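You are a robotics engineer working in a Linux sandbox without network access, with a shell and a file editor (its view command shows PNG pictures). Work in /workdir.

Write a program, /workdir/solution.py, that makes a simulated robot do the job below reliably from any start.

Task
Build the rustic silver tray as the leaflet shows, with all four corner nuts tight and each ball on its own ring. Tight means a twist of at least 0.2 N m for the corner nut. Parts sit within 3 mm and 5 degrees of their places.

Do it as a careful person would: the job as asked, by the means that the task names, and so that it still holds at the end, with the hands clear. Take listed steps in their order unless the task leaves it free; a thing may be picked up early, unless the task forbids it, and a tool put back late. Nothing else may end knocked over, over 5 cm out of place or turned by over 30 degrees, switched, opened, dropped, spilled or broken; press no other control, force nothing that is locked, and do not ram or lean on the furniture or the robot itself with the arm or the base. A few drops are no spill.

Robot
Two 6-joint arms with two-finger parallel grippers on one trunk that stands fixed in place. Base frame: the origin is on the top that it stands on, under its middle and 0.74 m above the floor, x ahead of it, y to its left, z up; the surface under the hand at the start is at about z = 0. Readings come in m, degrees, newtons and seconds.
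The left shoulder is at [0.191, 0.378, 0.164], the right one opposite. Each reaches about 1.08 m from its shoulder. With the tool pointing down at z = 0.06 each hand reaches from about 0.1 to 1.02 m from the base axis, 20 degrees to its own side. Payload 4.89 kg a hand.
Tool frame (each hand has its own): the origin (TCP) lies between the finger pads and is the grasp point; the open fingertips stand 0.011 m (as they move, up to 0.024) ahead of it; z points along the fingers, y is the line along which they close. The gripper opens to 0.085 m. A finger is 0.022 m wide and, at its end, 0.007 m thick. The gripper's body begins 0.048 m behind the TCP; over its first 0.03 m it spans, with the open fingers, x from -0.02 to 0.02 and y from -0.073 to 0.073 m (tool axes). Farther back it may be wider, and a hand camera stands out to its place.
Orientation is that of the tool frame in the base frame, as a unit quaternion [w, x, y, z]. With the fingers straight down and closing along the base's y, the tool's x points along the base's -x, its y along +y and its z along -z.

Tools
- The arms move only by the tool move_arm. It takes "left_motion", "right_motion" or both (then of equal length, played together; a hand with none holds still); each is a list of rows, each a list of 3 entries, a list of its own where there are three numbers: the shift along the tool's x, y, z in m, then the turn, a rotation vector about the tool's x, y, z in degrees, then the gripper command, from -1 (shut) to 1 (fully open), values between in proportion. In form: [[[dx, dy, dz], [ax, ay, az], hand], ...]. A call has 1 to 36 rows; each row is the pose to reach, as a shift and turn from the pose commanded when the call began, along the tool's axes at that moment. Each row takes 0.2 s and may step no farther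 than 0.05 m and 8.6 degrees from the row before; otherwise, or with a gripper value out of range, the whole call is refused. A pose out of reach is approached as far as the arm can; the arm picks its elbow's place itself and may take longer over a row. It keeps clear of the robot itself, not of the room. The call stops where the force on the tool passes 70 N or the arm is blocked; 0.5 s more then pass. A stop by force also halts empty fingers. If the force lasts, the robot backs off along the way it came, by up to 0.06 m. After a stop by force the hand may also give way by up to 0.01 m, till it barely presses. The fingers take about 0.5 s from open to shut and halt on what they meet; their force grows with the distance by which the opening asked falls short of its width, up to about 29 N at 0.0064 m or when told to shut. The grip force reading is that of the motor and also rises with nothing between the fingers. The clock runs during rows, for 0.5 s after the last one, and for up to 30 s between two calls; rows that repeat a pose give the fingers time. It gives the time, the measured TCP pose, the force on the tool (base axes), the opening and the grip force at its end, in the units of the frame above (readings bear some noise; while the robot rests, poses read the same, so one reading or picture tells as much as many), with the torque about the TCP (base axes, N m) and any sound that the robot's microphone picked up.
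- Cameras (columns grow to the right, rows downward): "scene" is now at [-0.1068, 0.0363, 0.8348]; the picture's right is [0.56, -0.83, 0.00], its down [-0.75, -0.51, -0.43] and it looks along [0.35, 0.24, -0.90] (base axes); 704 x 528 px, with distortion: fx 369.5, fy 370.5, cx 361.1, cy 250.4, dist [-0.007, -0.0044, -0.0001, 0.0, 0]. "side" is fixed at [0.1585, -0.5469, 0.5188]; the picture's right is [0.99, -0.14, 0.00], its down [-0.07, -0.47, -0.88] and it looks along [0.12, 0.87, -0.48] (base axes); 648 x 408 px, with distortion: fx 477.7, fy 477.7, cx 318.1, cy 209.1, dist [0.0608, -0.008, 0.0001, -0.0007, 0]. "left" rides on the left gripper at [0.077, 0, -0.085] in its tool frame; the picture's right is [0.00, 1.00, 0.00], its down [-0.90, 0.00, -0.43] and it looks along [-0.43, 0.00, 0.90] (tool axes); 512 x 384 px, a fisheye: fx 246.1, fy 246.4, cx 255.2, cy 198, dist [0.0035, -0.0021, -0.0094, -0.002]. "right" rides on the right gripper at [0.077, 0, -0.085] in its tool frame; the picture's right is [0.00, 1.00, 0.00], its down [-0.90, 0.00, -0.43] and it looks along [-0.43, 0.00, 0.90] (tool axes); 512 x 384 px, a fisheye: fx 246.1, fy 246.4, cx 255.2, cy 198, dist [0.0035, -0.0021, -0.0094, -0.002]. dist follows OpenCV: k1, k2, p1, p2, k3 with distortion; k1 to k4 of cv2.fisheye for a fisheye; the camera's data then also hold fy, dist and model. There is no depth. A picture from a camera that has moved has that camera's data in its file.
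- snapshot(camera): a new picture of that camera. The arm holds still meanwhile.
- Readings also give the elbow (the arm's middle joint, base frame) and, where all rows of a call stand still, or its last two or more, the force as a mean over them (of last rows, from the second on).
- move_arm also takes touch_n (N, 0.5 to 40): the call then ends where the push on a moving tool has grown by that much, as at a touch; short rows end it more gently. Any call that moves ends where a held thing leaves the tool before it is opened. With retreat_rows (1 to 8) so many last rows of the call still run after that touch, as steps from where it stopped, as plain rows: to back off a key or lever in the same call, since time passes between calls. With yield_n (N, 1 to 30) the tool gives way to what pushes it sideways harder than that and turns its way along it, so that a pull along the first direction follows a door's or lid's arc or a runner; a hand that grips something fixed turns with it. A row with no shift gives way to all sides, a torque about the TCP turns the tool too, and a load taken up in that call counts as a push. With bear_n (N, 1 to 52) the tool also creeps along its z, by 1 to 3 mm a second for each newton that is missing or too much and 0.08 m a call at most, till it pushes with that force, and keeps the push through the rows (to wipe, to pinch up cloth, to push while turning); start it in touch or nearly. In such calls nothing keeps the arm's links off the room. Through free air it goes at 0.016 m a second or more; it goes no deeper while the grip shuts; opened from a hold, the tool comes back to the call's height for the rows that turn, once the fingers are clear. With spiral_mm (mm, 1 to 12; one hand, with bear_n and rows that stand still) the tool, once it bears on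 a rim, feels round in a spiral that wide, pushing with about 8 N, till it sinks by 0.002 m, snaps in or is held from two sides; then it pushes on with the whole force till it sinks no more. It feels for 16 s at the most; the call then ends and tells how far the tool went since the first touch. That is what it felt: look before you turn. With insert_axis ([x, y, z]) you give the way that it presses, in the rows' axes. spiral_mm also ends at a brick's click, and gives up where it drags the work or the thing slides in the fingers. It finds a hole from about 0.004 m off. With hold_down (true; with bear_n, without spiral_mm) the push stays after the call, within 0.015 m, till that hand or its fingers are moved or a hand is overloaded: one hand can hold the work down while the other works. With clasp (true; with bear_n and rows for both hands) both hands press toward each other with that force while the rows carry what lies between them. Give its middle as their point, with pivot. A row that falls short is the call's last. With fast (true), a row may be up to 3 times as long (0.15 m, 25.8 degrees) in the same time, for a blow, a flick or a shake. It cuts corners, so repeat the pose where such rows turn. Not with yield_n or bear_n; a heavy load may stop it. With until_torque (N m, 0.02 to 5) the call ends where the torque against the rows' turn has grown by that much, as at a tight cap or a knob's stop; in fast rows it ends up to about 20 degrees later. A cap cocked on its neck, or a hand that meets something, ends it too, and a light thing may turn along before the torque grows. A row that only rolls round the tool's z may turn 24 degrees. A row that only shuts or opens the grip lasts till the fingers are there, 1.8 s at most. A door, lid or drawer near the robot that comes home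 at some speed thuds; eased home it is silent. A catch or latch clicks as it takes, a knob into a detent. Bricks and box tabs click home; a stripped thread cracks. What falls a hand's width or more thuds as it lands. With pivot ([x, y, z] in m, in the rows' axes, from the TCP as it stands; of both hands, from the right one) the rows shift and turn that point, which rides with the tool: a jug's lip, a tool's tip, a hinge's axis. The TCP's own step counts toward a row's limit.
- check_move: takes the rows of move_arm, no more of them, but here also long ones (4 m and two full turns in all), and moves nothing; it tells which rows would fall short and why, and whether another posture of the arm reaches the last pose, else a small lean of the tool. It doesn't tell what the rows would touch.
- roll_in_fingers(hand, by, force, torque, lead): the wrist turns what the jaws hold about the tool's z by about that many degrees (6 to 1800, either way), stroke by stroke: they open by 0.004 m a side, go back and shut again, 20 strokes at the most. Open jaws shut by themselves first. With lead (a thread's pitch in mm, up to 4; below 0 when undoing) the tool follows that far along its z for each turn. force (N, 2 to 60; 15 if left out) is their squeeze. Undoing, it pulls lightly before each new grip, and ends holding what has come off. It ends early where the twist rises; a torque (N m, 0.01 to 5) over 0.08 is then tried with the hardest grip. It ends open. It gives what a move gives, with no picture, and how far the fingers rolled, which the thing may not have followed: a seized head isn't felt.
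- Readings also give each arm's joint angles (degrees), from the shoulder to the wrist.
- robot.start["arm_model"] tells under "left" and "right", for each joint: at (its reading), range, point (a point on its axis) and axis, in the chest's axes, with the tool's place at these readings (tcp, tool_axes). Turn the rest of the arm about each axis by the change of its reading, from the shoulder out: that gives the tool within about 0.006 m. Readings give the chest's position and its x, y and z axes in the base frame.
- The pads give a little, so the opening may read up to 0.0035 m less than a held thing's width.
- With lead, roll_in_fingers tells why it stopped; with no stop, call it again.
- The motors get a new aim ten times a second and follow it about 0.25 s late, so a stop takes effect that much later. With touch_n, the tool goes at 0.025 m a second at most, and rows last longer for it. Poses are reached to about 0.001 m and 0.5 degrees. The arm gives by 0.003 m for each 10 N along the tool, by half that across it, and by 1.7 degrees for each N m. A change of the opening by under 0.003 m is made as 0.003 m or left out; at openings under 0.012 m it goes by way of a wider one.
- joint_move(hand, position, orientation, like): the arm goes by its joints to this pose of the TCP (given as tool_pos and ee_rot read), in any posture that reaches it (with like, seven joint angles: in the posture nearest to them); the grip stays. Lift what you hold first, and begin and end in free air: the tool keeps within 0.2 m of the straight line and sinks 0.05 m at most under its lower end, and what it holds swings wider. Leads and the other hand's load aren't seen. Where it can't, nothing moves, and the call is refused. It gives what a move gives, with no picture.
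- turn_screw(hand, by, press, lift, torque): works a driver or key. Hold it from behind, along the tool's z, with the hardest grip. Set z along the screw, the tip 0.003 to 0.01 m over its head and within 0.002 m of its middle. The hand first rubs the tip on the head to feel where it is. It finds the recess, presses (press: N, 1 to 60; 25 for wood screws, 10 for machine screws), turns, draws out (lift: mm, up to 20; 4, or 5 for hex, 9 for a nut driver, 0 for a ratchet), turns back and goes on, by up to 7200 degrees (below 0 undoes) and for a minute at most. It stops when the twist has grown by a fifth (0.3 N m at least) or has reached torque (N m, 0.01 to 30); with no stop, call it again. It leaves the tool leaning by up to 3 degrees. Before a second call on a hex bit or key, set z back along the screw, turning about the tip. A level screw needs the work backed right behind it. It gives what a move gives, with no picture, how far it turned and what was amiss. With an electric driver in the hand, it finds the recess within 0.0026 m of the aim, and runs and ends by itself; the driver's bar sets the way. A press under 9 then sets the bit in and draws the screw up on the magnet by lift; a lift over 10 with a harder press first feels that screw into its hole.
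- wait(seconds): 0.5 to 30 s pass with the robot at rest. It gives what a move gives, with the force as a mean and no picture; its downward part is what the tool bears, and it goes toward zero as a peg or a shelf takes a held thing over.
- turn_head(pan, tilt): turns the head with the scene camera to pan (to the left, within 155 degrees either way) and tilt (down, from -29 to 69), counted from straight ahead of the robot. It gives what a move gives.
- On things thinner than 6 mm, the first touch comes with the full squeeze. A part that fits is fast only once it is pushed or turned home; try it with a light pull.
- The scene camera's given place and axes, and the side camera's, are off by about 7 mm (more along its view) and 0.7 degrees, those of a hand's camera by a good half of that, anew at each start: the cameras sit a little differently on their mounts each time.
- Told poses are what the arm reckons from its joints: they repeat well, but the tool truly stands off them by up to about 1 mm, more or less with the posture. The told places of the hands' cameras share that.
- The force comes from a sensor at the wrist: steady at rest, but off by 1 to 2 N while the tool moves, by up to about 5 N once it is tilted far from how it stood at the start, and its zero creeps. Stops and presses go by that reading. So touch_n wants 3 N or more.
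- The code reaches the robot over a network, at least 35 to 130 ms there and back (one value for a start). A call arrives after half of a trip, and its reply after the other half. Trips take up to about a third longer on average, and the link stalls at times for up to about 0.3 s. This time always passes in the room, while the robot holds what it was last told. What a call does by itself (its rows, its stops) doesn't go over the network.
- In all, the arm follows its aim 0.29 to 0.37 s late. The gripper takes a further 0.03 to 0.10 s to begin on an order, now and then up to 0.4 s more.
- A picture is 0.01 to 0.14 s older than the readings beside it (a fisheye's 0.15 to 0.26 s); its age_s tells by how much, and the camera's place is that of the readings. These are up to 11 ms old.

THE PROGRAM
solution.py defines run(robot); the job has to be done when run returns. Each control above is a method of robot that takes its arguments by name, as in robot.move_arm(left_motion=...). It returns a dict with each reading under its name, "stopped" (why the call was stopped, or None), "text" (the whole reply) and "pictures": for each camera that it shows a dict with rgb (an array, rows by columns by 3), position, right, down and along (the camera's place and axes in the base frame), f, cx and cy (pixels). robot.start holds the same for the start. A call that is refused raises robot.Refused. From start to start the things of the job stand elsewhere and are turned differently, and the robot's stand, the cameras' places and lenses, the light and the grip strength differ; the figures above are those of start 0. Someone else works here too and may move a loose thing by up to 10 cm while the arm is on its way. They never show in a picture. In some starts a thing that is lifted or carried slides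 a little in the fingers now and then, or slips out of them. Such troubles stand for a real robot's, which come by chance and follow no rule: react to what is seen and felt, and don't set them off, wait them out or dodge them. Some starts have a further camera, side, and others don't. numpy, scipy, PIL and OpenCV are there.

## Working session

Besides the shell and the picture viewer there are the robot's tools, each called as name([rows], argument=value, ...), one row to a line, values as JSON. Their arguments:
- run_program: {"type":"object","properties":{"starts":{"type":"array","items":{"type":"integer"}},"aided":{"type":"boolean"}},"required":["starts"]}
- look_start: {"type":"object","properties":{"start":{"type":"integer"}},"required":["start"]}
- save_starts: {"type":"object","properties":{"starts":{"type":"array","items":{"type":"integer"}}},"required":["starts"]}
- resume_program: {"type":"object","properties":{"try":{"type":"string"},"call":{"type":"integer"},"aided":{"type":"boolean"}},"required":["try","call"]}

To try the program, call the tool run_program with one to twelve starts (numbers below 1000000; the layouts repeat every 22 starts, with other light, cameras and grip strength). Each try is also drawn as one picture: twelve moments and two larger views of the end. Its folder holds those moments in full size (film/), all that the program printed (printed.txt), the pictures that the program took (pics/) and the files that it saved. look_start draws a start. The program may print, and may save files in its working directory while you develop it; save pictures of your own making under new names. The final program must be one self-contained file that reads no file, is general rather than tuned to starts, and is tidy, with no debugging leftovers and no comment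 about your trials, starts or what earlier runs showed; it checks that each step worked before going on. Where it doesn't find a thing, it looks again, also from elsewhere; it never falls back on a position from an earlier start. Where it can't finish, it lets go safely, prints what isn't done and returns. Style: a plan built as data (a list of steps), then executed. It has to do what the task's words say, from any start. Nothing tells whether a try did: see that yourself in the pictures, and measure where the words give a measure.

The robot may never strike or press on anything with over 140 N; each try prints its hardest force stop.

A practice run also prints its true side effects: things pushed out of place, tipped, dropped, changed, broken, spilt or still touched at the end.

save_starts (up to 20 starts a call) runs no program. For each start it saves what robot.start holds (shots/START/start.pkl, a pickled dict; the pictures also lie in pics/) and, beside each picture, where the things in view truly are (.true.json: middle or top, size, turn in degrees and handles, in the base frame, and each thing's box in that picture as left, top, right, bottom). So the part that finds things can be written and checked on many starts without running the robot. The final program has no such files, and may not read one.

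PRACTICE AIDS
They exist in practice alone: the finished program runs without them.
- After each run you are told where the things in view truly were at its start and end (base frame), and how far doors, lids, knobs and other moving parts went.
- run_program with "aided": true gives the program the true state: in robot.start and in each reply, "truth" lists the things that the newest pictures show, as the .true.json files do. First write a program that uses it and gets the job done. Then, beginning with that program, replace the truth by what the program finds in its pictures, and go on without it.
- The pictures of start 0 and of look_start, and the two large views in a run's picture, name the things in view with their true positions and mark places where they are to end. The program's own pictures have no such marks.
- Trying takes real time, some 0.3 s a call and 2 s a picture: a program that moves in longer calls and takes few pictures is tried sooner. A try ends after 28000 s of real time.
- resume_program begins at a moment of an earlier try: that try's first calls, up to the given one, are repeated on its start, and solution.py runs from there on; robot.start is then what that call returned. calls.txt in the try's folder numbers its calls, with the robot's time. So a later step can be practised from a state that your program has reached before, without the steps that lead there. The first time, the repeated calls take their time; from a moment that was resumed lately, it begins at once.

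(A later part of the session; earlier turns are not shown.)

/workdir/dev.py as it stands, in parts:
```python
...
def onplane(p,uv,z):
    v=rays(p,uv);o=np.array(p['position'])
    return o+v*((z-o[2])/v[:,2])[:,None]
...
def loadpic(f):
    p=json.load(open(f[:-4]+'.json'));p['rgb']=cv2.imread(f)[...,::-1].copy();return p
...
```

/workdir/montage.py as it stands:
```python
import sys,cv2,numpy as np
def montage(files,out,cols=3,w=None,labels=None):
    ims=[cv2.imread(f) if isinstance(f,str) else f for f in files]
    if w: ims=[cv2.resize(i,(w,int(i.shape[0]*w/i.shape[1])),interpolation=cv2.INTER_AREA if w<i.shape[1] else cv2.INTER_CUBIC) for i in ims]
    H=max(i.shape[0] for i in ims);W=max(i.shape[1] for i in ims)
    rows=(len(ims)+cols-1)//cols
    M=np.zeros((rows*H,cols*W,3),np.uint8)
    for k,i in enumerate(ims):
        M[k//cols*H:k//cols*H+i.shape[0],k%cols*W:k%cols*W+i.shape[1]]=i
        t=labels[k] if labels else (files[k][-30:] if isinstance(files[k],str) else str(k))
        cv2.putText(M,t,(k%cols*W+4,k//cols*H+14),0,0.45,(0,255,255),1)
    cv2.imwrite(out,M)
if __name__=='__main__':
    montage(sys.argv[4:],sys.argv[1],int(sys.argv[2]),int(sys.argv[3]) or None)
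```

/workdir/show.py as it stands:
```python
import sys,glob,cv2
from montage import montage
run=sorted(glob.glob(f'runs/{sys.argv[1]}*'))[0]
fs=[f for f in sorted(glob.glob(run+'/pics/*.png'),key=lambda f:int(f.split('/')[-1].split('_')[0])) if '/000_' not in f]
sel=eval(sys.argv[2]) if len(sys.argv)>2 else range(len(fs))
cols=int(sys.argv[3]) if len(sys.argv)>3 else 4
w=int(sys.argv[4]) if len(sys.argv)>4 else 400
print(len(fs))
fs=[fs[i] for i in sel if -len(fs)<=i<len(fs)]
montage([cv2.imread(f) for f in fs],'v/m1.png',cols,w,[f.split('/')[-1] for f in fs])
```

View /workdir/v/m1.png

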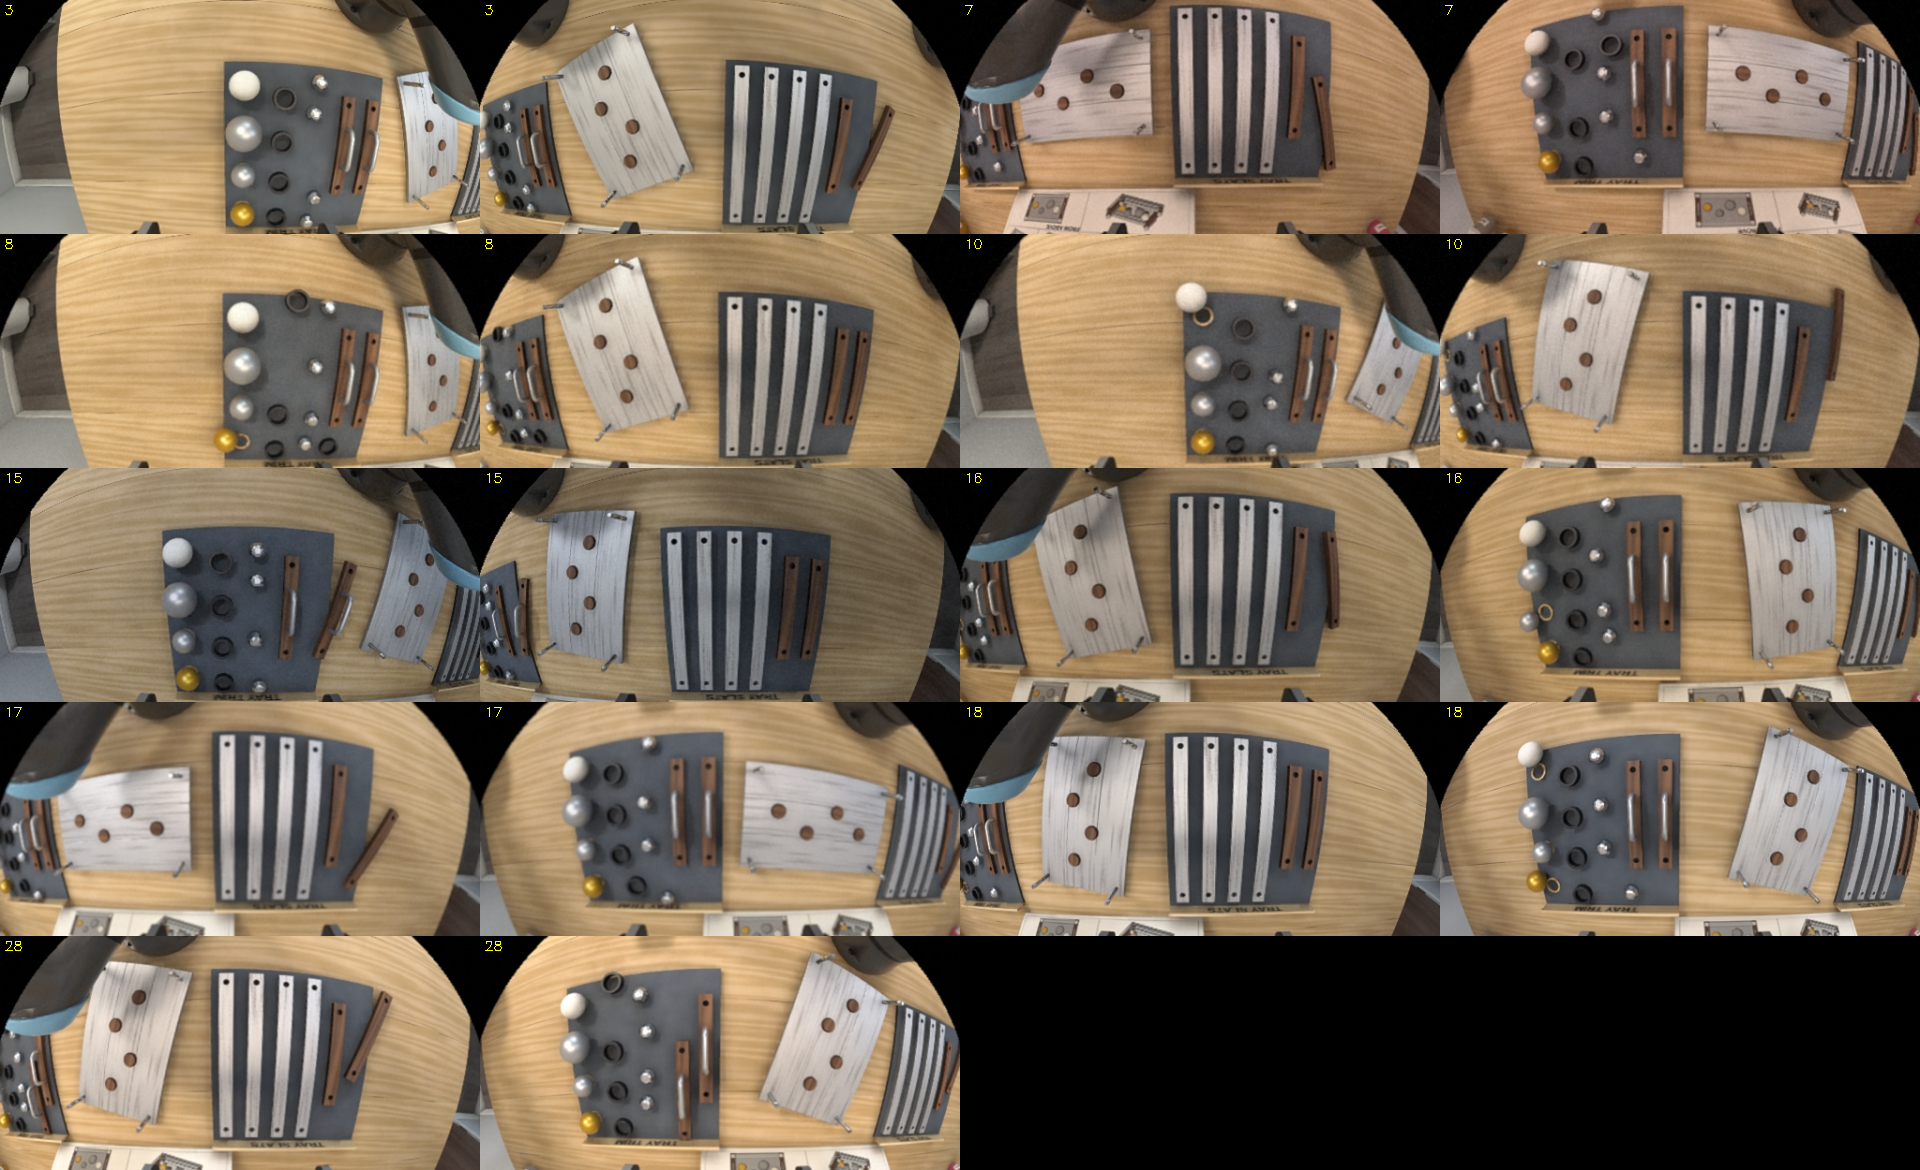

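```bash
cd /workdir && python3 - <<'E'
from dev import *
import glob
np.set_printoptions(precision=2,suppress=True,linewidth=200)
for s in (14,16,15,7):
    out=[]
    for f in sorted(glob.glob(f'runs/008_start{s}/pics/0*.png')):
        if '/000_' in f: continue
        p=loadpic(f);L=np.log(cv2.GaussianBlur(p['rgb'].astype(np.float32),(0,0),1)+4)
        v,u=np.mgrid[:384,:512];m=(np.hypot(u-255,v-198)<250)&(v<235)
        c=(L[...,0]-L[...,2])[m];t=np.percentile(c,92)
        sel=(c>t-0.15)&(L[...,1][m]>np.percentile(L[...,1][m],25))
        w=np.median(L[m][sel],0)
        g=np.median(L[350:380,220:290].reshape(-1,3),0)
        out.append(f"{f[-13:-4].strip('/')} G{w[1]:.2f} rg{w[0]-w[1]:.2f} gb{w[1]-w[2]:.2f} n{sel.mean():.2f} grip{g[1]:.2f}")
    print(s);print('\n'.join(' | '.join(out[i:i+3]) for i in range(0,len(out),3)))
E
python3 show.py 005 "range(0,4)" 4 400; cp v/m1.png v/a.png; python3 show.py 006 "range(0,12)" 4 400; python3 -c "
import cv2,numpy as np
cv2.imwrite('/workdir/v/m1.png',np.vstack([cv2.imread('/workdir/v/a.png'),cv2.imread('/workdir/v/m1.png')]))"
```

```text
14
007_left G4.97 rg0.15 gb0.30 n0.54 grip3.85 | 009_left G4.93 rg0.15 gb0.30 n0.43 grip3.76 | 011_left G4.93 rg0.16 gb0.32 n0.42 grip3.80
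014_left G5.03 rg0.16 gb0.33 n0.43 grip3.84 | 016_left G4.98 rg0.16 gb0.32 n0.27 grip3.59 | 019_left G5.05 rg0.17 gb0.33 n0.23 grip3.53
023_left G5.05 rg0.17 gb0.32 n0.26 grip3.70 | 025_left G4.90 rg0.15 gb0.31 n0.42 grip3.61 | 029_left G5.08 rg0.16 gb0.32 n0.44 grip3.84
031_left G5.07 rg0.17 gb0.33 n0.35 grip3.90 | 038_right G4.91 rg0.17 gb0.33 n0.22 grip4.69 | 041_right G5.05 rg0.16 gb0.33 n0.38 grip5.17
043_right G5.01 rg0.17 gb0.33 n0.53 grip5.26 | 045_right G4.98 rg0.16 gb0.34 n0.50 grip5.02 | 048_right G5.13 rg0.17 gb0.32 n0.33 grip4.51
050_right G5.05 rg0.17 gb0.32 n0.32 grip4.86 | 054_right G5.00 rg0.16 gb0.33 n0.26 grip4.16
16
005_left G4.89 rg0.17 gb0.31 n0.52 grip3.76 | 007_left G4.85 rg0.17 gb0.33 n0.41 grip3.65 | 010_left G5.03 rg0.19 gb0.34 n0.40 grip3.85
012_left G4.97 rg0.20 gb0.36 n0.45 grip3.78 | 014_left G4.95 rg0.20 gb0.37 n0.28 grip3.62 | 017_left G5.01 rg0.20 gb0.36 n0.21 grip3.56
021_left G5.02 rg0.21 gb0.36 n0.30 grip3.64 | 023_left G4.90 rg0.17 gb0.31 n0.38 grip3.69 | 027_left G4.97 rg0.21 gb0.36 n0.49 grip3.74
029_left G4.91 rg0.21 gb0.38 n0.38 grip3.71 | 036_right G4.50 rg0.18 gb0.35 n0.22 grip3.17 | 039_right G4.58 rg0.18 gb0.35 n0.37 grip2.88
041_right G4.56 rg0.18 gb0.36 n0.54 grip3.44 | 043_right G4.53 rg0.18 gb0.37 n0.52 grip3.43 | 046_right G4.60 rg0.18 gb0.35 n0.35 grip3.26
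048_right G4.66 rg0.18 gb0.34 n0.33 grip3.29 | 052_right G4.51 rg0.18 gb0.35 n0.31 grip3.19
15
005_left G5.05 rg0.13 gb0.25 n0.16 grip4.06 | 007_left G5.21 rg0.13 gb0.24 n0.33 grip5.29 | 010_left G5.26 rg0.13 gb0.24 n0.54 grip5.33
012_left G5.23 rg0.13 gb0.24 n0.58 grip5.35 | 018_right G4.94 rg0.13 gb0.23 n0.52 grip4.93 | 020_right G4.93 rg0.13 gb0.24 n0.42 grip4.70
022_right G4.82 rg0.12 gb0.25 n0.44 grip4.79 | 025_right G4.65 rg0.14 gb0.25 n0.50 grip4.55 | 027_right G4.82 rg0.13 gb0.26 n0.34 grip4.60
030_right G4.86 rg0.13 gb0.26 n0.31 grip4.01 | 034_right G4.92 rg0.12 gb0.24 n0.33 grip4.60 | 036_right G4.60 rg0.12 gb0.24 n0.59 grip4.62
040_right G4.89 rg0.12 gb0.24 n0.35 grip4.68 | 043_right G4.88 rg0.13 gb0.26 n0.30 grip4.79 | 056_left G5.17 rg0.14 gb0.25 n0.31 grip4.66
058_left G5.16 rg0.13 gb0.25 n0.26 grip4.68 | 062_left G5.14 rg0.14 gb0.26 n0.32 grip5.18
7
008_left G4.85 rg0.25 gb0.33 n0.50 grip3.44 | 010_left G4.86 rg0.25 gb0.34 n0.39 grip3.42 | 012_left G4.90 rg0.26 gb0.34 n0.36 grip3.58
015_left G4.91 rg0.27 gb0.34 n0.40 grip3.55 | 017_left G4.90 rg0.26 gb0.35 n0.29 grip3.25 | 020_left G5.07 rg0.26 gb0.33 n0.26 grip3.55
024_left G5.01 rg0.26 gb0.33 n0.29 grip3.60 | 026_left G4.95 rg0.25 gb0.33 n0.41 grip3.41 | 030_left G5.06 rg0.27 gb0.33 n0.33 grip3.66
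032_left G4.99 rg0.26 gb0.34 n0.45 grip3.63 | 039_right G5.02 rg0.17 gb0.28 n0.23 grip3.57 | 042_right G5.09 rg0.17 gb0.27 n0.40 grip3.33
044_right G5.10 rg0.17 gb0.27 n0.53 grip4.01 | 046_right G4.94 rg0.17 gb0.28 n0.46 grip3.91 | 049_right G5.23 rg0.16 gb0.26 n0.32 grip3.88
051_right G5.04 rg0.17 gb0.27 n0.28 grip3.57 | 055_right G5.16 rg0.17 gb0.28 n0.27 grip3.90
19
34
```

View /workdir/v/m1.png

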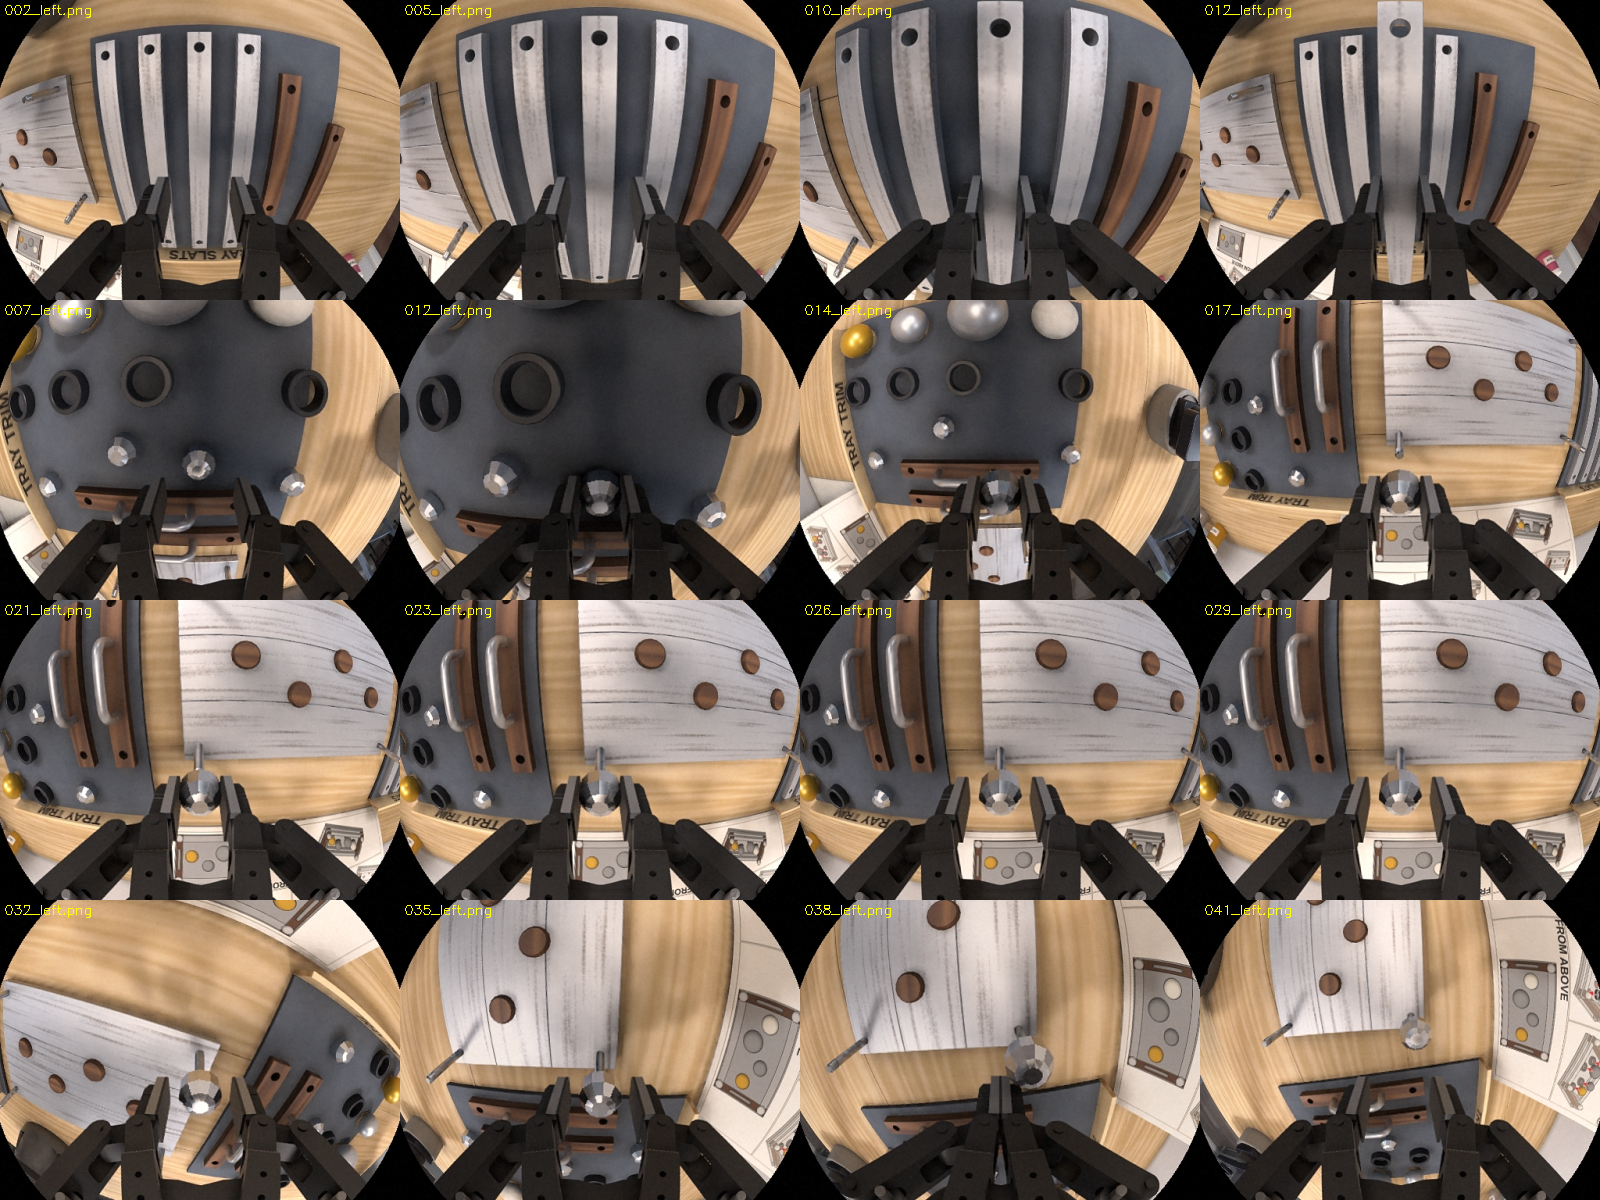

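```bash
mkdir -p /workdir/src && cd /workdir && cat > src/1_parts.py <<'E'
"""Builds the rustic silver tray: slats, handles, cap nuts, rings and balls, in the leaflet's order.

Everything is found by fitting the parts' outlines to the pictures of the hand cameras.
Lengths are in metres, angles in degrees, and poses are 4 x 4 matrices in the base frame.
"""
import itertools
from dataclasses import dataclass

import cv2
import numpy as np
from scipy import fft
from scipy.spatial.transform import Rotation


# ---------------------------------------------------------------- poses

def shift(x=0.0, y=0.0, z=0.0):
    pose = np.eye(4)
    pose[:3, 3] = x, y, z
    return pose


def turn(x=0.0, y=0.0, z=0.0):
    """The pose turned by this rotation vector."""
    pose = np.eye(4)
    pose[:3, :3] = Rotation.from_rotvec([x, y, z], degrees=True).as_matrix()
    return pose


def twist(values):
    return shift(*values[:3]) @ turn(*values[3:])


def untwist(pose):
    return np.r_[pose[:3, 3], Rotation.from_matrix(pose[:3, :3]).as_rotvec(degrees=True)]


def apply(pose, points):
    return np.asarray(points) @ pose[:3, :3].T + pose[:3, 3]


def unit(vectors):
    return vectors / (np.linalg.norm(vectors, axis=-1, keepdims=True) + 1e-12)


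def wrap(angle):
    return (angle + 180) % 360 - 180


def yaw_of(pose):
    return np.degrees(np.arctan2(-pose[0, 1], pose[1, 1]))


def tilt_of(pose):
    return np.degrees(np.arccos(min(1.0, abs(pose[2, 2]))))


def apart(pose, other):
    """The level distance between two poses."""
    return np.linalg.norm(pose[:2, 3] - other[:2, 3])


inverse = np.linalg.inv


# ---------------------------------------------------------------- the parts of the kit

@dataclass(frozen=True)
class Kind:
    """A sort of part. Its frame lies in the middle of its underside, x along its length."""
    name: str
    shape: str
    length: float
    width: float
    height: float
    colour: str


FLOOR = Kind('floor', 'floor', 0.28, 0.18, 0.012, 'pale')
LONG_SLAT = Kind('long slat', 'slat', 0.28, 0.022, 0.012, 'pale')
SHORT_SLAT = Kind('short slat', 'slat', 0.18, 0.022, 0.012, 'brown')
HANDLE = Kind('handle', 'slat', 0.18, 0.022, 0.012, 'brown')
NUT = Kind('cap nut', 'nut', 0.026, 0.026, 0.024, 'silver')
RING = Kind('ring', 'ring', 0.038, 0.038, 0.015, 'black')
WHITE_BALL = Kind('white ball', 'ball', 0.046, 0.046, 0.046, 'pale')
LARGE_BALL = Kind('large silver ball', 'ball', 0.056, 0.056, 0.056, 'silver')
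SMALL_BALL = Kind('small silver ball', 'ball', 0.040, 0.040, 0.040, 'silver')
GOLD_BALL = Kind('gold ball', 'ball', 0.043, 0.043, 0.043, 'gold')

POSTS = [(0.125, 0.075), (-0.125, 0.075), (-0.125, -0.075), (0.125, -0.075)]
PEGS = [(-0.082, 0.012), (-0.027, -0.021), (0.027, 0.021), (0.082, -0.012)]
POST_TOP, PEG_RADIUS, PEG_HEIGHT = 0.071, 0.013, 0.004
HOLE_INSET, HOLE_RADIUS, RING_BORE = 0.015, 0.0048, 0.0144
BAR_HALF, BAR_HEIGHT, BAR_RADIUS = 0.04, 0.039, 0.005
MAT_TOP = 0.008

# Bounds on log brightness, log red/green and log green/blue, each relative to the bench's wood.
COLOURS = {
    'pale': ([-0.25, -0.26, -0.45], [1.0, -0.06, -0.12]),
    'silver': ([-0.45, -0.30, -0.50], [1.0, -0.04, -0.10]),
    'brown': ([-1.3, 0.02, -0.22], [-0.1, 0.30, 0.12]),
    'black': ([-2.5, -0.35, -0.50], [-0.5, -0.03, -0.10]),
    'gold': ([-0.6, -0.12, 0.20], [0.8, 0.25, 1.5]),
}


@dataclass(eq=False)
class Thing:
    kind: Kind
    pose: np.ndarray
    score: float = 0.0


def circle(radius, z, centre=(0.0, 0.0), count=32):
    """Points and tangents of a level circle."""
    angles = np.linspace(0, 2 * np.pi, count, endpoint=False)
    outward = np.c_[np.cos(angles), np.sin(angles), np.zeros(count)]
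    return outward * radius + [*centre, z], np.cross([0, 0, 1.0], outward)


def box(low, high):
    return np.array(list(itertools.product(*zip(low, high))), float)


def lathe(profile, centre=(0.0, 0.0)):
    return np.vstack([circle(radius, z, centre, 48)[0] for radius, z in profile])


def holes(kind):
    return [(side * (kind.length / 2 - HOLE_INSET), 0.0) for side in (1, -1)]


def corners(kind):
    """Points whose convex hull is the body of a part, without a handle's bar or the floor's posts."""
    radius = kind.width / 2
    if kind.shape == 'ball':
        angles = np.linspace(0, np.pi, 9)
        return lathe(zip(radius * np.sin(angles), radius * (1 - np.cos(angles))))
    if kind.shape == 'nut':
        return lathe([(radius, 0), (radius, 0.014), (0.0088, 0.0215), (0.0055, kind.height)])
    if kind.shape == 'ring':
        return lathe([(radius, 0), (radius, kind.height)])
    return box([-kind.length / 2, -radius, 0], [kind.length / 2, radius, kind.height])


def silhouette(points, eye, count):
    """Evenly spread points and tangents on the outline of a convex body, as seen from the eye."""
    along = unit(points.mean(axis=0) - eye)
    across = unit(np.cross(along, np.eye(3)[np.argmin(abs(along))]))
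    rays = points - eye
    flat = np.c_[rays @ across, rays @ np.cross(along, across)] / np.maximum(rays @ along, 1e-3)[:, None]
    loop = points[cv2.convexHull(flat.astype(np.float32), returnPoints=False).ravel()]
    sides = np.roll(loop, -1, axis=0) - loop
    ends = np.cumsum(np.linalg.norm(sides, axis=1))
    places = (np.arange(count) + 0.5) * ends[-1] / count
    index = np.searchsorted(ends, places)
    tangents = unit(sides[index])
    return loop[index] + sides[index] - tangents * (ends[index] - places)[:, None], tangents


def join(curves):
    return tuple(np.vstack(column) for column in zip(*curves))


def outline(kind, eye):
    """The edges that a part shows to an eye in its own frame: groups of (points, tangents)."""
    radius = kind.width / 2
    if kind.shape == 'ball':
        sight = eye - [0, 0, radius]
        share = radius / max(np.linalg.norm(sight), 1.1 * radius)
        facing = Rotation.align_vectors([sight], [[0, 0, 1]])[0]
        points, tangents = circle(radius * np.sqrt(1 - share ** 2), radius * share, count=48)
        return [(facing.apply(points) + [0, 0, radius], facing.apply(tangents))]
    if kind.shape == 'nut':
        return [silhouette(corners(kind), eye, 48)]
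    if kind.shape == 'ring':
        return [silhouette(corners(kind), eye, 48), circle(RING_BORE, kind.height)]
    if kind.shape == 'floor':
        points, tangents = silhouette(corners(kind), eye, 80)
        upper = points[:, 2] > kind.height - 1e-6
        profile = [(PEG_RADIUS, kind.height), (PEG_RADIUS, kind.height + PEG_HEIGHT)]
        return [(points[upper], tangents[upper]), join(silhouette(lathe(profile, peg), eye, 32) for peg in PEGS)]
    groups = [silhouette(corners(kind), eye, round(kind.length * 500)),
              join(circle(HOLE_RADIUS, kind.height, hole, 24) for hole in holes(kind))]
    if kind is HANDLE:
        middle = np.linspace([-0.028, 0, BAR_HEIGHT], [0.028, 0, BAR_HEIGHT], 10)
        aside = unit(np.cross(eye - middle[0], [1.0, 0, 0])) * BAR_RADIUS
        groups.append((np.vstack([middle + aside, middle - aside]), np.tile([1.0, 0, 0], (20, 1))))
    return groups


def patches(kind):
    """Groups of points at which a part shows a colour, each with that colour."""
    top = kind.height
    if kind.shape == 'floor':
        pegs = np.vstack([circle(0.006, top + PEG_HEIGHT, peg, 6)[0] for peg in PEGS])
        return [(circle(0.052, top)[0], kind.colour), (pegs, 'brown')]
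    if kind.shape == 'slat':
        half = np.linspace([0.05 if kind is HANDLE else 0.0, 0, top], [kind.length / 2 - 0.024, 0, top], 12)
        bar = np.linspace([-0.028, 0, BAR_HEIGHT], [0.028, 0, BAR_HEIGHT], 10)
        return [(half, kind.colour), (half * [-1, 1, 1], kind.colour)] + [(bar, 'silver')] * (kind is HANDLE)
    if kind.shape == 'ring':
        return [(circle((kind.width / 2 + RING_BORE) / 2, top)[0], kind.colour)]
    return [(lathe([(share * kind.width, 0.6 * top) for share in (0.08, 0.16, 0.24)]), kind.colour)]


# ---------------------------------------------------------------- the gripper's shape

def finger_reach(gap):
    """How far the fingertips stand ahead of the TCP at this opening."""
    return np.sqrt(0.05715 ** 2 - (gap / 2 - 0.005) ** 2) - 0.0321


def gripper_boxes(gap):
    """Boxes in the tool frame that cover the pads, the fingers, the knuckles and the palm."""
    tip, inner = finger_reach(gap), gap / 2
    halves = [([-0.011, inner, tip - 0.02], [0.011, inner + 0.007, tip]),
              ([-0.011, inner, tip - 0.04], [0.011, inner + 0.012, tip - 0.02]),
              ([-0.018, inner, tip - 0.06], [0.018, inner + 0.027, tip - 0.04]),
              ([-0.02, 0.0, -0.09], [0.02, 0.052 + inner / 2, -0.048])]
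    return [box(low, high) * [1, side, 1] for low, high in halves for side in (1, -1)]
E
cat > src/2_vision.py <<'E'


# ---------------------------------------------------------------- seeing

def sample(image, pixels):
    """The image's values at these (column, row) places."""
    places = pixels.reshape(len(pixels), -1, 2).astype(np.float32)
    values = cv2.remap(image, places, None, cv2.INTER_LINEAR)
    return values.reshape(pixels.shape[:-1] + image.shape[2:])


class View:
    """One picture of a hand camera. The mount is that camera's correction, shared by its views."""

    def __init__(self, picture, tool, gap, mount):
        self.lens, self.tool, self.mount = picture, tool, mount
        axes = np.array([picture['right'], picture['down'], picture['along']], float).T
        self.told = shift(*picture['position'])
        self.told[:3, :3] = Rotation.from_matrix(axes).as_matrix()
        rgb = picture['rgb'].astype(np.float32) + 4
        rows, columns = np.indices(rgb.shape[:2])
        lit = np.hypot(columns - picture['cx'], rows - picture['cy']) < 1.03 * picture['f']
        self.clear = cv2.erode(lit.astype(np.uint8), np.ones((5, 5), np.uint8), borderValue=0)
        for points in gripper_boxes(gap):
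            self.hide(apply(tool, points))
        logs = np.log(cv2.GaussianBlur(rgb, (0, 0), 0.8))
        seen = logs[self.clear > 0]
        warmth = seen[:, 0] - seen[:, 2]
        wooden = (warmth > np.percentile(warmth, 92) - 0.15) & (seen[:, 1] > np.percentile(seen[:, 1], 35))
        wood = np.median(seen[wooden] if wooden.any() else seen, axis=0)
        self.image = rgb / np.exp(wood)
        red, green, blue = np.moveaxis(logs - wood, 2, 0)
        self.tones = np.dstack([(red + green + blue) / 3, red - green, green - blue])

    def camera(self):
        return self.told @ twist(self.mount)

    def project(self, points, camera=None):
        x, y, z = np.moveaxis(apply(inverse(self.camera() if camera is None else camera), points), -1, 0)
        aside = np.hypot(x, y) + 1e-12
        angle = np.minimum(np.arctan2(aside, z), 1.4)
        scale = angle * np.polyval([*self.lens['dist'][::-1], 1], angle ** 2) / aside
        return np.stack([self.lens['f'] * x * scale + self.lens['cx'], self.lens['fy'] * y * scale + self.lens['cy']], -1)

    def hide(self, points):
        """Marks the convex body with these corners as standing in the way."""
        edge = self.project(silhouette(points, self.camera()[:3, 3], 120)[0])
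        polygon = [np.round(edge).astype(np.int32)]
        cv2.fillPoly(self.clear, polygon, 0)
        cv2.polylines(self.clear, polygon, True, 0, 7)

    def shows(self, pixels):
        return sample(self.clear, pixels) > 0

    def edges(self, points, tangents, window):
        """Looks across each point for the clearest edge within so many pixels."""
        pixels = self.project(points)
        along = unit(self.project(points + tangents * 1e-4) - pixels)
        normals = along[:, ::-1] * [1, -1]
        steps = np.arange(-window - 1, window + 1.01, 0.25)
        line = pixels[:, None] + steps[:, None] * normals[:, None]
        profile = sum(sample(self.image, line + k * along[:, None]) for k in (-1, 0, 1)) / 3
        change = profile[:, 8:] - profile[:, :-8]
        light = change.mean(axis=2, keepdims=True)
        slope = np.linalg.norm(light + 2.5 * (change - light), axis=2) / np.sqrt(3)
        steps = steps[4:-4]
        best = (np.arange(len(points)), np.argmax(slope * np.exp(-0.5 * (steps / window) ** 2), axis=1))
        crest = np.maximum(slope - 0.6 * slope[best][:, None], 0) * (abs(steps - steps[best[1], None]) < 1.6)
        offsets = crest @ steps / (crest.sum(axis=1) + 1e-9)
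        contrast = slope[best] / (profile[:, 4:-4].mean(axis=2)[best] + 0.1)
        strength = np.clip((contrast - 0.03) / 0.09, 0, 1)
        return pixels + offsets[:, None] * normals, normals, offsets, strength, self.shows(pixels)

    def outline(self, thing):
        """The thing's groups of edges, in its own frame, as they face this camera."""
        return outline(thing.kind, apply(inverse(thing.pose), self.camera()[:3, 3]))

    def support(self, thing):
        """For each group of the thing's edges: the share that is in view, and the share of that found."""
        shares = []
        for points, tangents in self.outline(thing):
            if len(points):
                _, _, offsets, strength, shown = self.edges(apply(thing.pose, points), tangents @ thing.pose[:3, :3].T, 3)
                found = (strength * np.exp(-(offsets / 1.6) ** 2))[shown]
                shares.append((shown.mean(), found.sum() / max(len(found), 6)))
        return np.array(shares)

    def has_colours(self, thing):
        for points, colour in patches(thing.kind):
            pixels = self.project(apply(thing.pose, points))
            tones = sample(self.tones, pixels)[self.shows(pixels)]
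            if len(tones) < 3:
                return False
            low, high = COLOURS[colour]
            tone = np.median(tones, axis=0)
            if (tone < low).any() or (tone > high).any():
                return False
        return True

    def rate(self, thing):
        """How well the picture shows the thing at its pose, from 0 to 1."""
        if not self.has_colours(thing):
            return 0.0
        shown, found = self.support(thing).T
        return (found.mean() + found.min()) / 2 * min(1.0, shown.mean() / 0.75)


def fit(things, views, spread, windows=(6, 4, 2, 2), mount_spread=None):
    """Moves things, as one body, till their outlines lie on the edges in the views.

    The spread tells how far the first thing's pose may be off, along and about its own axes.
    With a mount_spread the camera's mount is corrected as well.
    """
    start, mount = things[0].pose, views[0].mount
    members = [inverse(start) @ thing.pose for thing in things]
    scale = np.r_[spread, np.zeros(6) if mount_spread is None else mount_spread]
    first_mount, values, free = mount.copy(), np.zeros(12), np.flatnonzero(scale)
    for window in windows:
        marks = []
        for view in views:
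            points, tangents = join((apply(member, p), t @ member[:3, :3].T)
                                    for thing, member in zip(things, members) for p, t in view.outline(thing))
            pose = things[0].pose
            pixels, normals, _, strength, shown = view.edges(apply(pose, points), tangents @ pose[:3, :3].T, window)
            marks.append((view, points, pixels, normals, strength * shown))

        def misses(trial):
            body, change = start @ twist(trial[:6] * scale[:6]), trial[6:] * scale[6:]
            mounts = [view.mount if mount_spread is None else first_mount + change for view in views]
            return np.concatenate([((view.project(apply(body, points), view.told @ twist(own)) - pixels) * normals).sum(axis=1)
                                   for (view, points, pixels, normals, _), own in zip(marks, mounts)])

        miss = misses(values)
        slopes = np.stack([(misses(values + 1e-3 * np.eye(12)[k]) - miss) / 1e-3 for k in free], axis=1)
        trust, step = np.concatenate([mark[4] for mark in marks]), np.zeros(len(free))
        for width in window * np.array([1.0, 0.5, 0.3, 0.2, 0.2]):
            weights = trust / (1 + ((miss + slopes @ step) / width) ** 2) / (0.6 * window) ** 2
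            step = -np.linalg.solve(slopes.T * weights @ slopes + np.eye(len(free)), slopes.T @ (weights * miss) + values[free])
        values[free] += step
        mount[:] = first_mount + values[6:] * scale[6:]
        for thing, member in zip(things, members):
            thing.pose = start @ twist(values[:6] * scale[:6]) @ member


def lying_spread(kind):
    """How far a first guess at a lying part's pose may be off."""
    if kind.shape == 'floor':
        return [0.01, 0.01, 0.002, 0, 0, 4]
    return [0.01, 0.01, 0.003, 0, 2, 4] if kind.shape == 'slat' else [0.01, 0.01, 0.003, 0, 0, 0]


def guesses(view, kind, middle, radius, base):
    """Poses within the radius, at the base height, where edges run as the part's do seen from above."""
    cell = 0.002 if kind.length > 0.1 else 0.001
    size = fft.next_fast_len(int((2 * radius + kind.length + 0.02) / cell))
    level = base + kind.height * (0.5 if kind.shape in ('ball', 'nut') else 0.8)
    across = (np.arange(size) - size // 2) * cell
    ground = np.stack(np.broadcast_arrays(across[:, None] + middle[0], across + middle[1], level), axis=-1)
    pixels = view.project(ground)
    top = cv2.GaussianBlur(sample(view.tones, pixels) * np.float32([1, 2.5, 2.5]), (0, 0), 0.001 / cell)
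    slopes = [cv2.Sobel(top, cv2.CV_32F, *order) * (0.001 / 8 / cell) for order in ((0, 1), (1, 0))]
    field = ((slopes[0] + 1j * slopes[1]) ** 2).sum(axis=2).astype(np.complex64)
    field *= view.shows(pixels) / (abs(field) + 0.015 ** 2)
    blur = np.exp(-2 * (np.pi * 0.001 * fft.fftfreq(size, cell)) ** 2).astype(np.float32)
    spectrum = fft.fft2(field) * blur[:, None] * blur
    points, tangents = join(outline(kind, np.array([0, 0, 9.0]))[:2])
    best, yaws = np.zeros((size, size), np.float32), np.zeros((size, size))
    for yaw in range(0, 180, 2) if kind.length > kind.width else [0]:
        cells = np.round(apply(turn(z=yaw), points)[:, :2] / cell).astype(int) % size
        runs = apply(turn(z=yaw), tangents)
        stencil = np.zeros((size, size), np.complex64)
        np.add.at(stencil, tuple(cells.T), -(runs[:, 0] + 1j * runs[:, 1]) ** 2 / len(points))
        match = fft.ifft2(spectrum * fft.fft2(stencil).conj()).real
        yaws[match > best] = yaw
        best = np.maximum(best, match)
    best *= np.hypot(across[:, None], across) < radius
    peaks = np.argwhere((best > 0.15) & (best == cv2.dilate(best, np.ones((9, 9), np.uint8))))
    peaks = sorted(map(tuple, peaks), key=lambda peak: -best[peak])[:40]
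    return [shift(*ground[peak][:2], base) @ turn(z=yaws[peak]) for peak in peaks]


def overlap(thing, other):
    """Whether two things claim the same spot."""
    for first, second in ((thing, other), (other, thing)):
        x, y, _ = apply(inverse(first.pose), second.pose[:3, 3])
        if abs(x) < first.kind.length / 2 and abs(y) < first.kind.width / 2:
            return True
    return False


def distinct(things):
    """The things, less those that only explain a better one's spot."""
    kept = []
    for thing in sorted(things, key=lambda thing: -thing.score - 0.3 * (thing.kind is HANDLE)):
        if not any(overlap(thing, other) for other in kept):
            kept.append(thing)
    return kept


def detect(view, kinds, middle, radius, base=MAT_TOP):
    """The parts of these kinds that the view shows within the radius of a point."""
    found = []
    for kind in kinds:
        for pose in guesses(view, kind, middle, radius, 0.0 if kind is FLOOR else base):
            thing = Thing(kind, pose)
            if view.has_colours(thing):
                fit([thing], [view], lying_spread(kind))
                thing.score = view.rate(thing)
                found.append(thing)
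    return distinct(thing for thing in found if thing.score > 0.3)
E
cat > build.py <<'E'
import glob,sys
txt=''.join(open(f).read() for f in sorted(glob.glob('/workdir/src/[0-9]_*.py')))
open('/workdir/prog.py','w').write(txt)
if len(sys.argv)>1: open('/workdir/solution.py','w').write(txt)
E
cat > off.py <<'E'
"""offline helpers"""
import json,glob,cv2,numpy as np
from prog import *
import prog as P
from dev import loadpic
from montage import montage
np.set_printoptions(precision=2,suppress=True,linewidth=200)
c,s=np.cos(np.radians(25.57)),np.sin(np.radians(25.57))
CAM=np.eye(4);CAM[:3,:3]=np.array([[0,1,0],[-c,0,-s],[-s,0,c]]).T;CAM[:3,3]=[.077,0,-.085]
def mkview(f,gap=0.085,mount=None):
    p=loadpic(f);T=np.eye(4);T[:3,:3]=np.array([p['right'],p['down'],p['along']]).T;T[:3,3]=p['position']
    return View(p,T@inverse(CAM),gap,np.zeros(6) if mount is None else mount)
def pics(run): return [f for f in sorted(glob.glob(f'runs/{run}/pics/*.png'),key=lambda f:int(f.split('/')[-1].split('_')[0])) if '/000_' not in f]
def draw(v,things,k=2,mask=True,label=True):
    im=cv2.resize(v.lens['rgb'][...,::-1],None,fx=k,fy=k,interpolation=cv2.INTER_CUBIC)
    if mask:
        cs,_=cv2.findContours(cv2.resize(v.clear,None,fx=k,fy=k,interpolation=0),cv2.RETR_LIST,cv2.CHAIN_APPROX_SIMPLE);cv2.drawContours(im,cs,-1,(255,128,0),1)
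    for t in things:
        for p,_ in v.outline(t):
            for u in (v.project(apply(t.pose,p))+.5)*k-.5: cv2.circle(im,(int(round(u[0])),int(round(u[1]))),1 if k>2 else 0,(0,0,255),-1)
        u=v.project(t.pose[:3,3])*k
        if label: cv2.putText(im,f'{t.kind.name[:5]} {t.score:.2f}',(int(u[0])-25,int(u[1])),0,0.4,(0,255,0),1)
    return im
ALL=[FLOOR,LONG_SLAT,SHORT_SLAT,HANDLE,NUT,RING,WHITE_BALL,LARGE_BALL,SMALL_BALL,GOLD_BALL]
E
python3 build.py && cat > t1.py <<'E'
from off import *
import time
ims=[]
for run,idx in (('008_start14',[1,3]),('008_start16',[1,3]),('008_start15',[4,7])):
    for i in idx:
        v=mkview(pics(run)[i]);t0=time.time()
        T=detect(v,ALL,v.tool[:2,3],0.27);print(time.time()-t0,len(T))
        ims.append(draw(v,T)[:560])
montage(ims,'v/m1.png',2)
E
python3 t1.py
```

```text
3.666581153869629 10
3.85044527053833 24
3.814535140991211 10
3.7351889610290527 24
3.5032849311828613 18
3.6543073654174805 13
```

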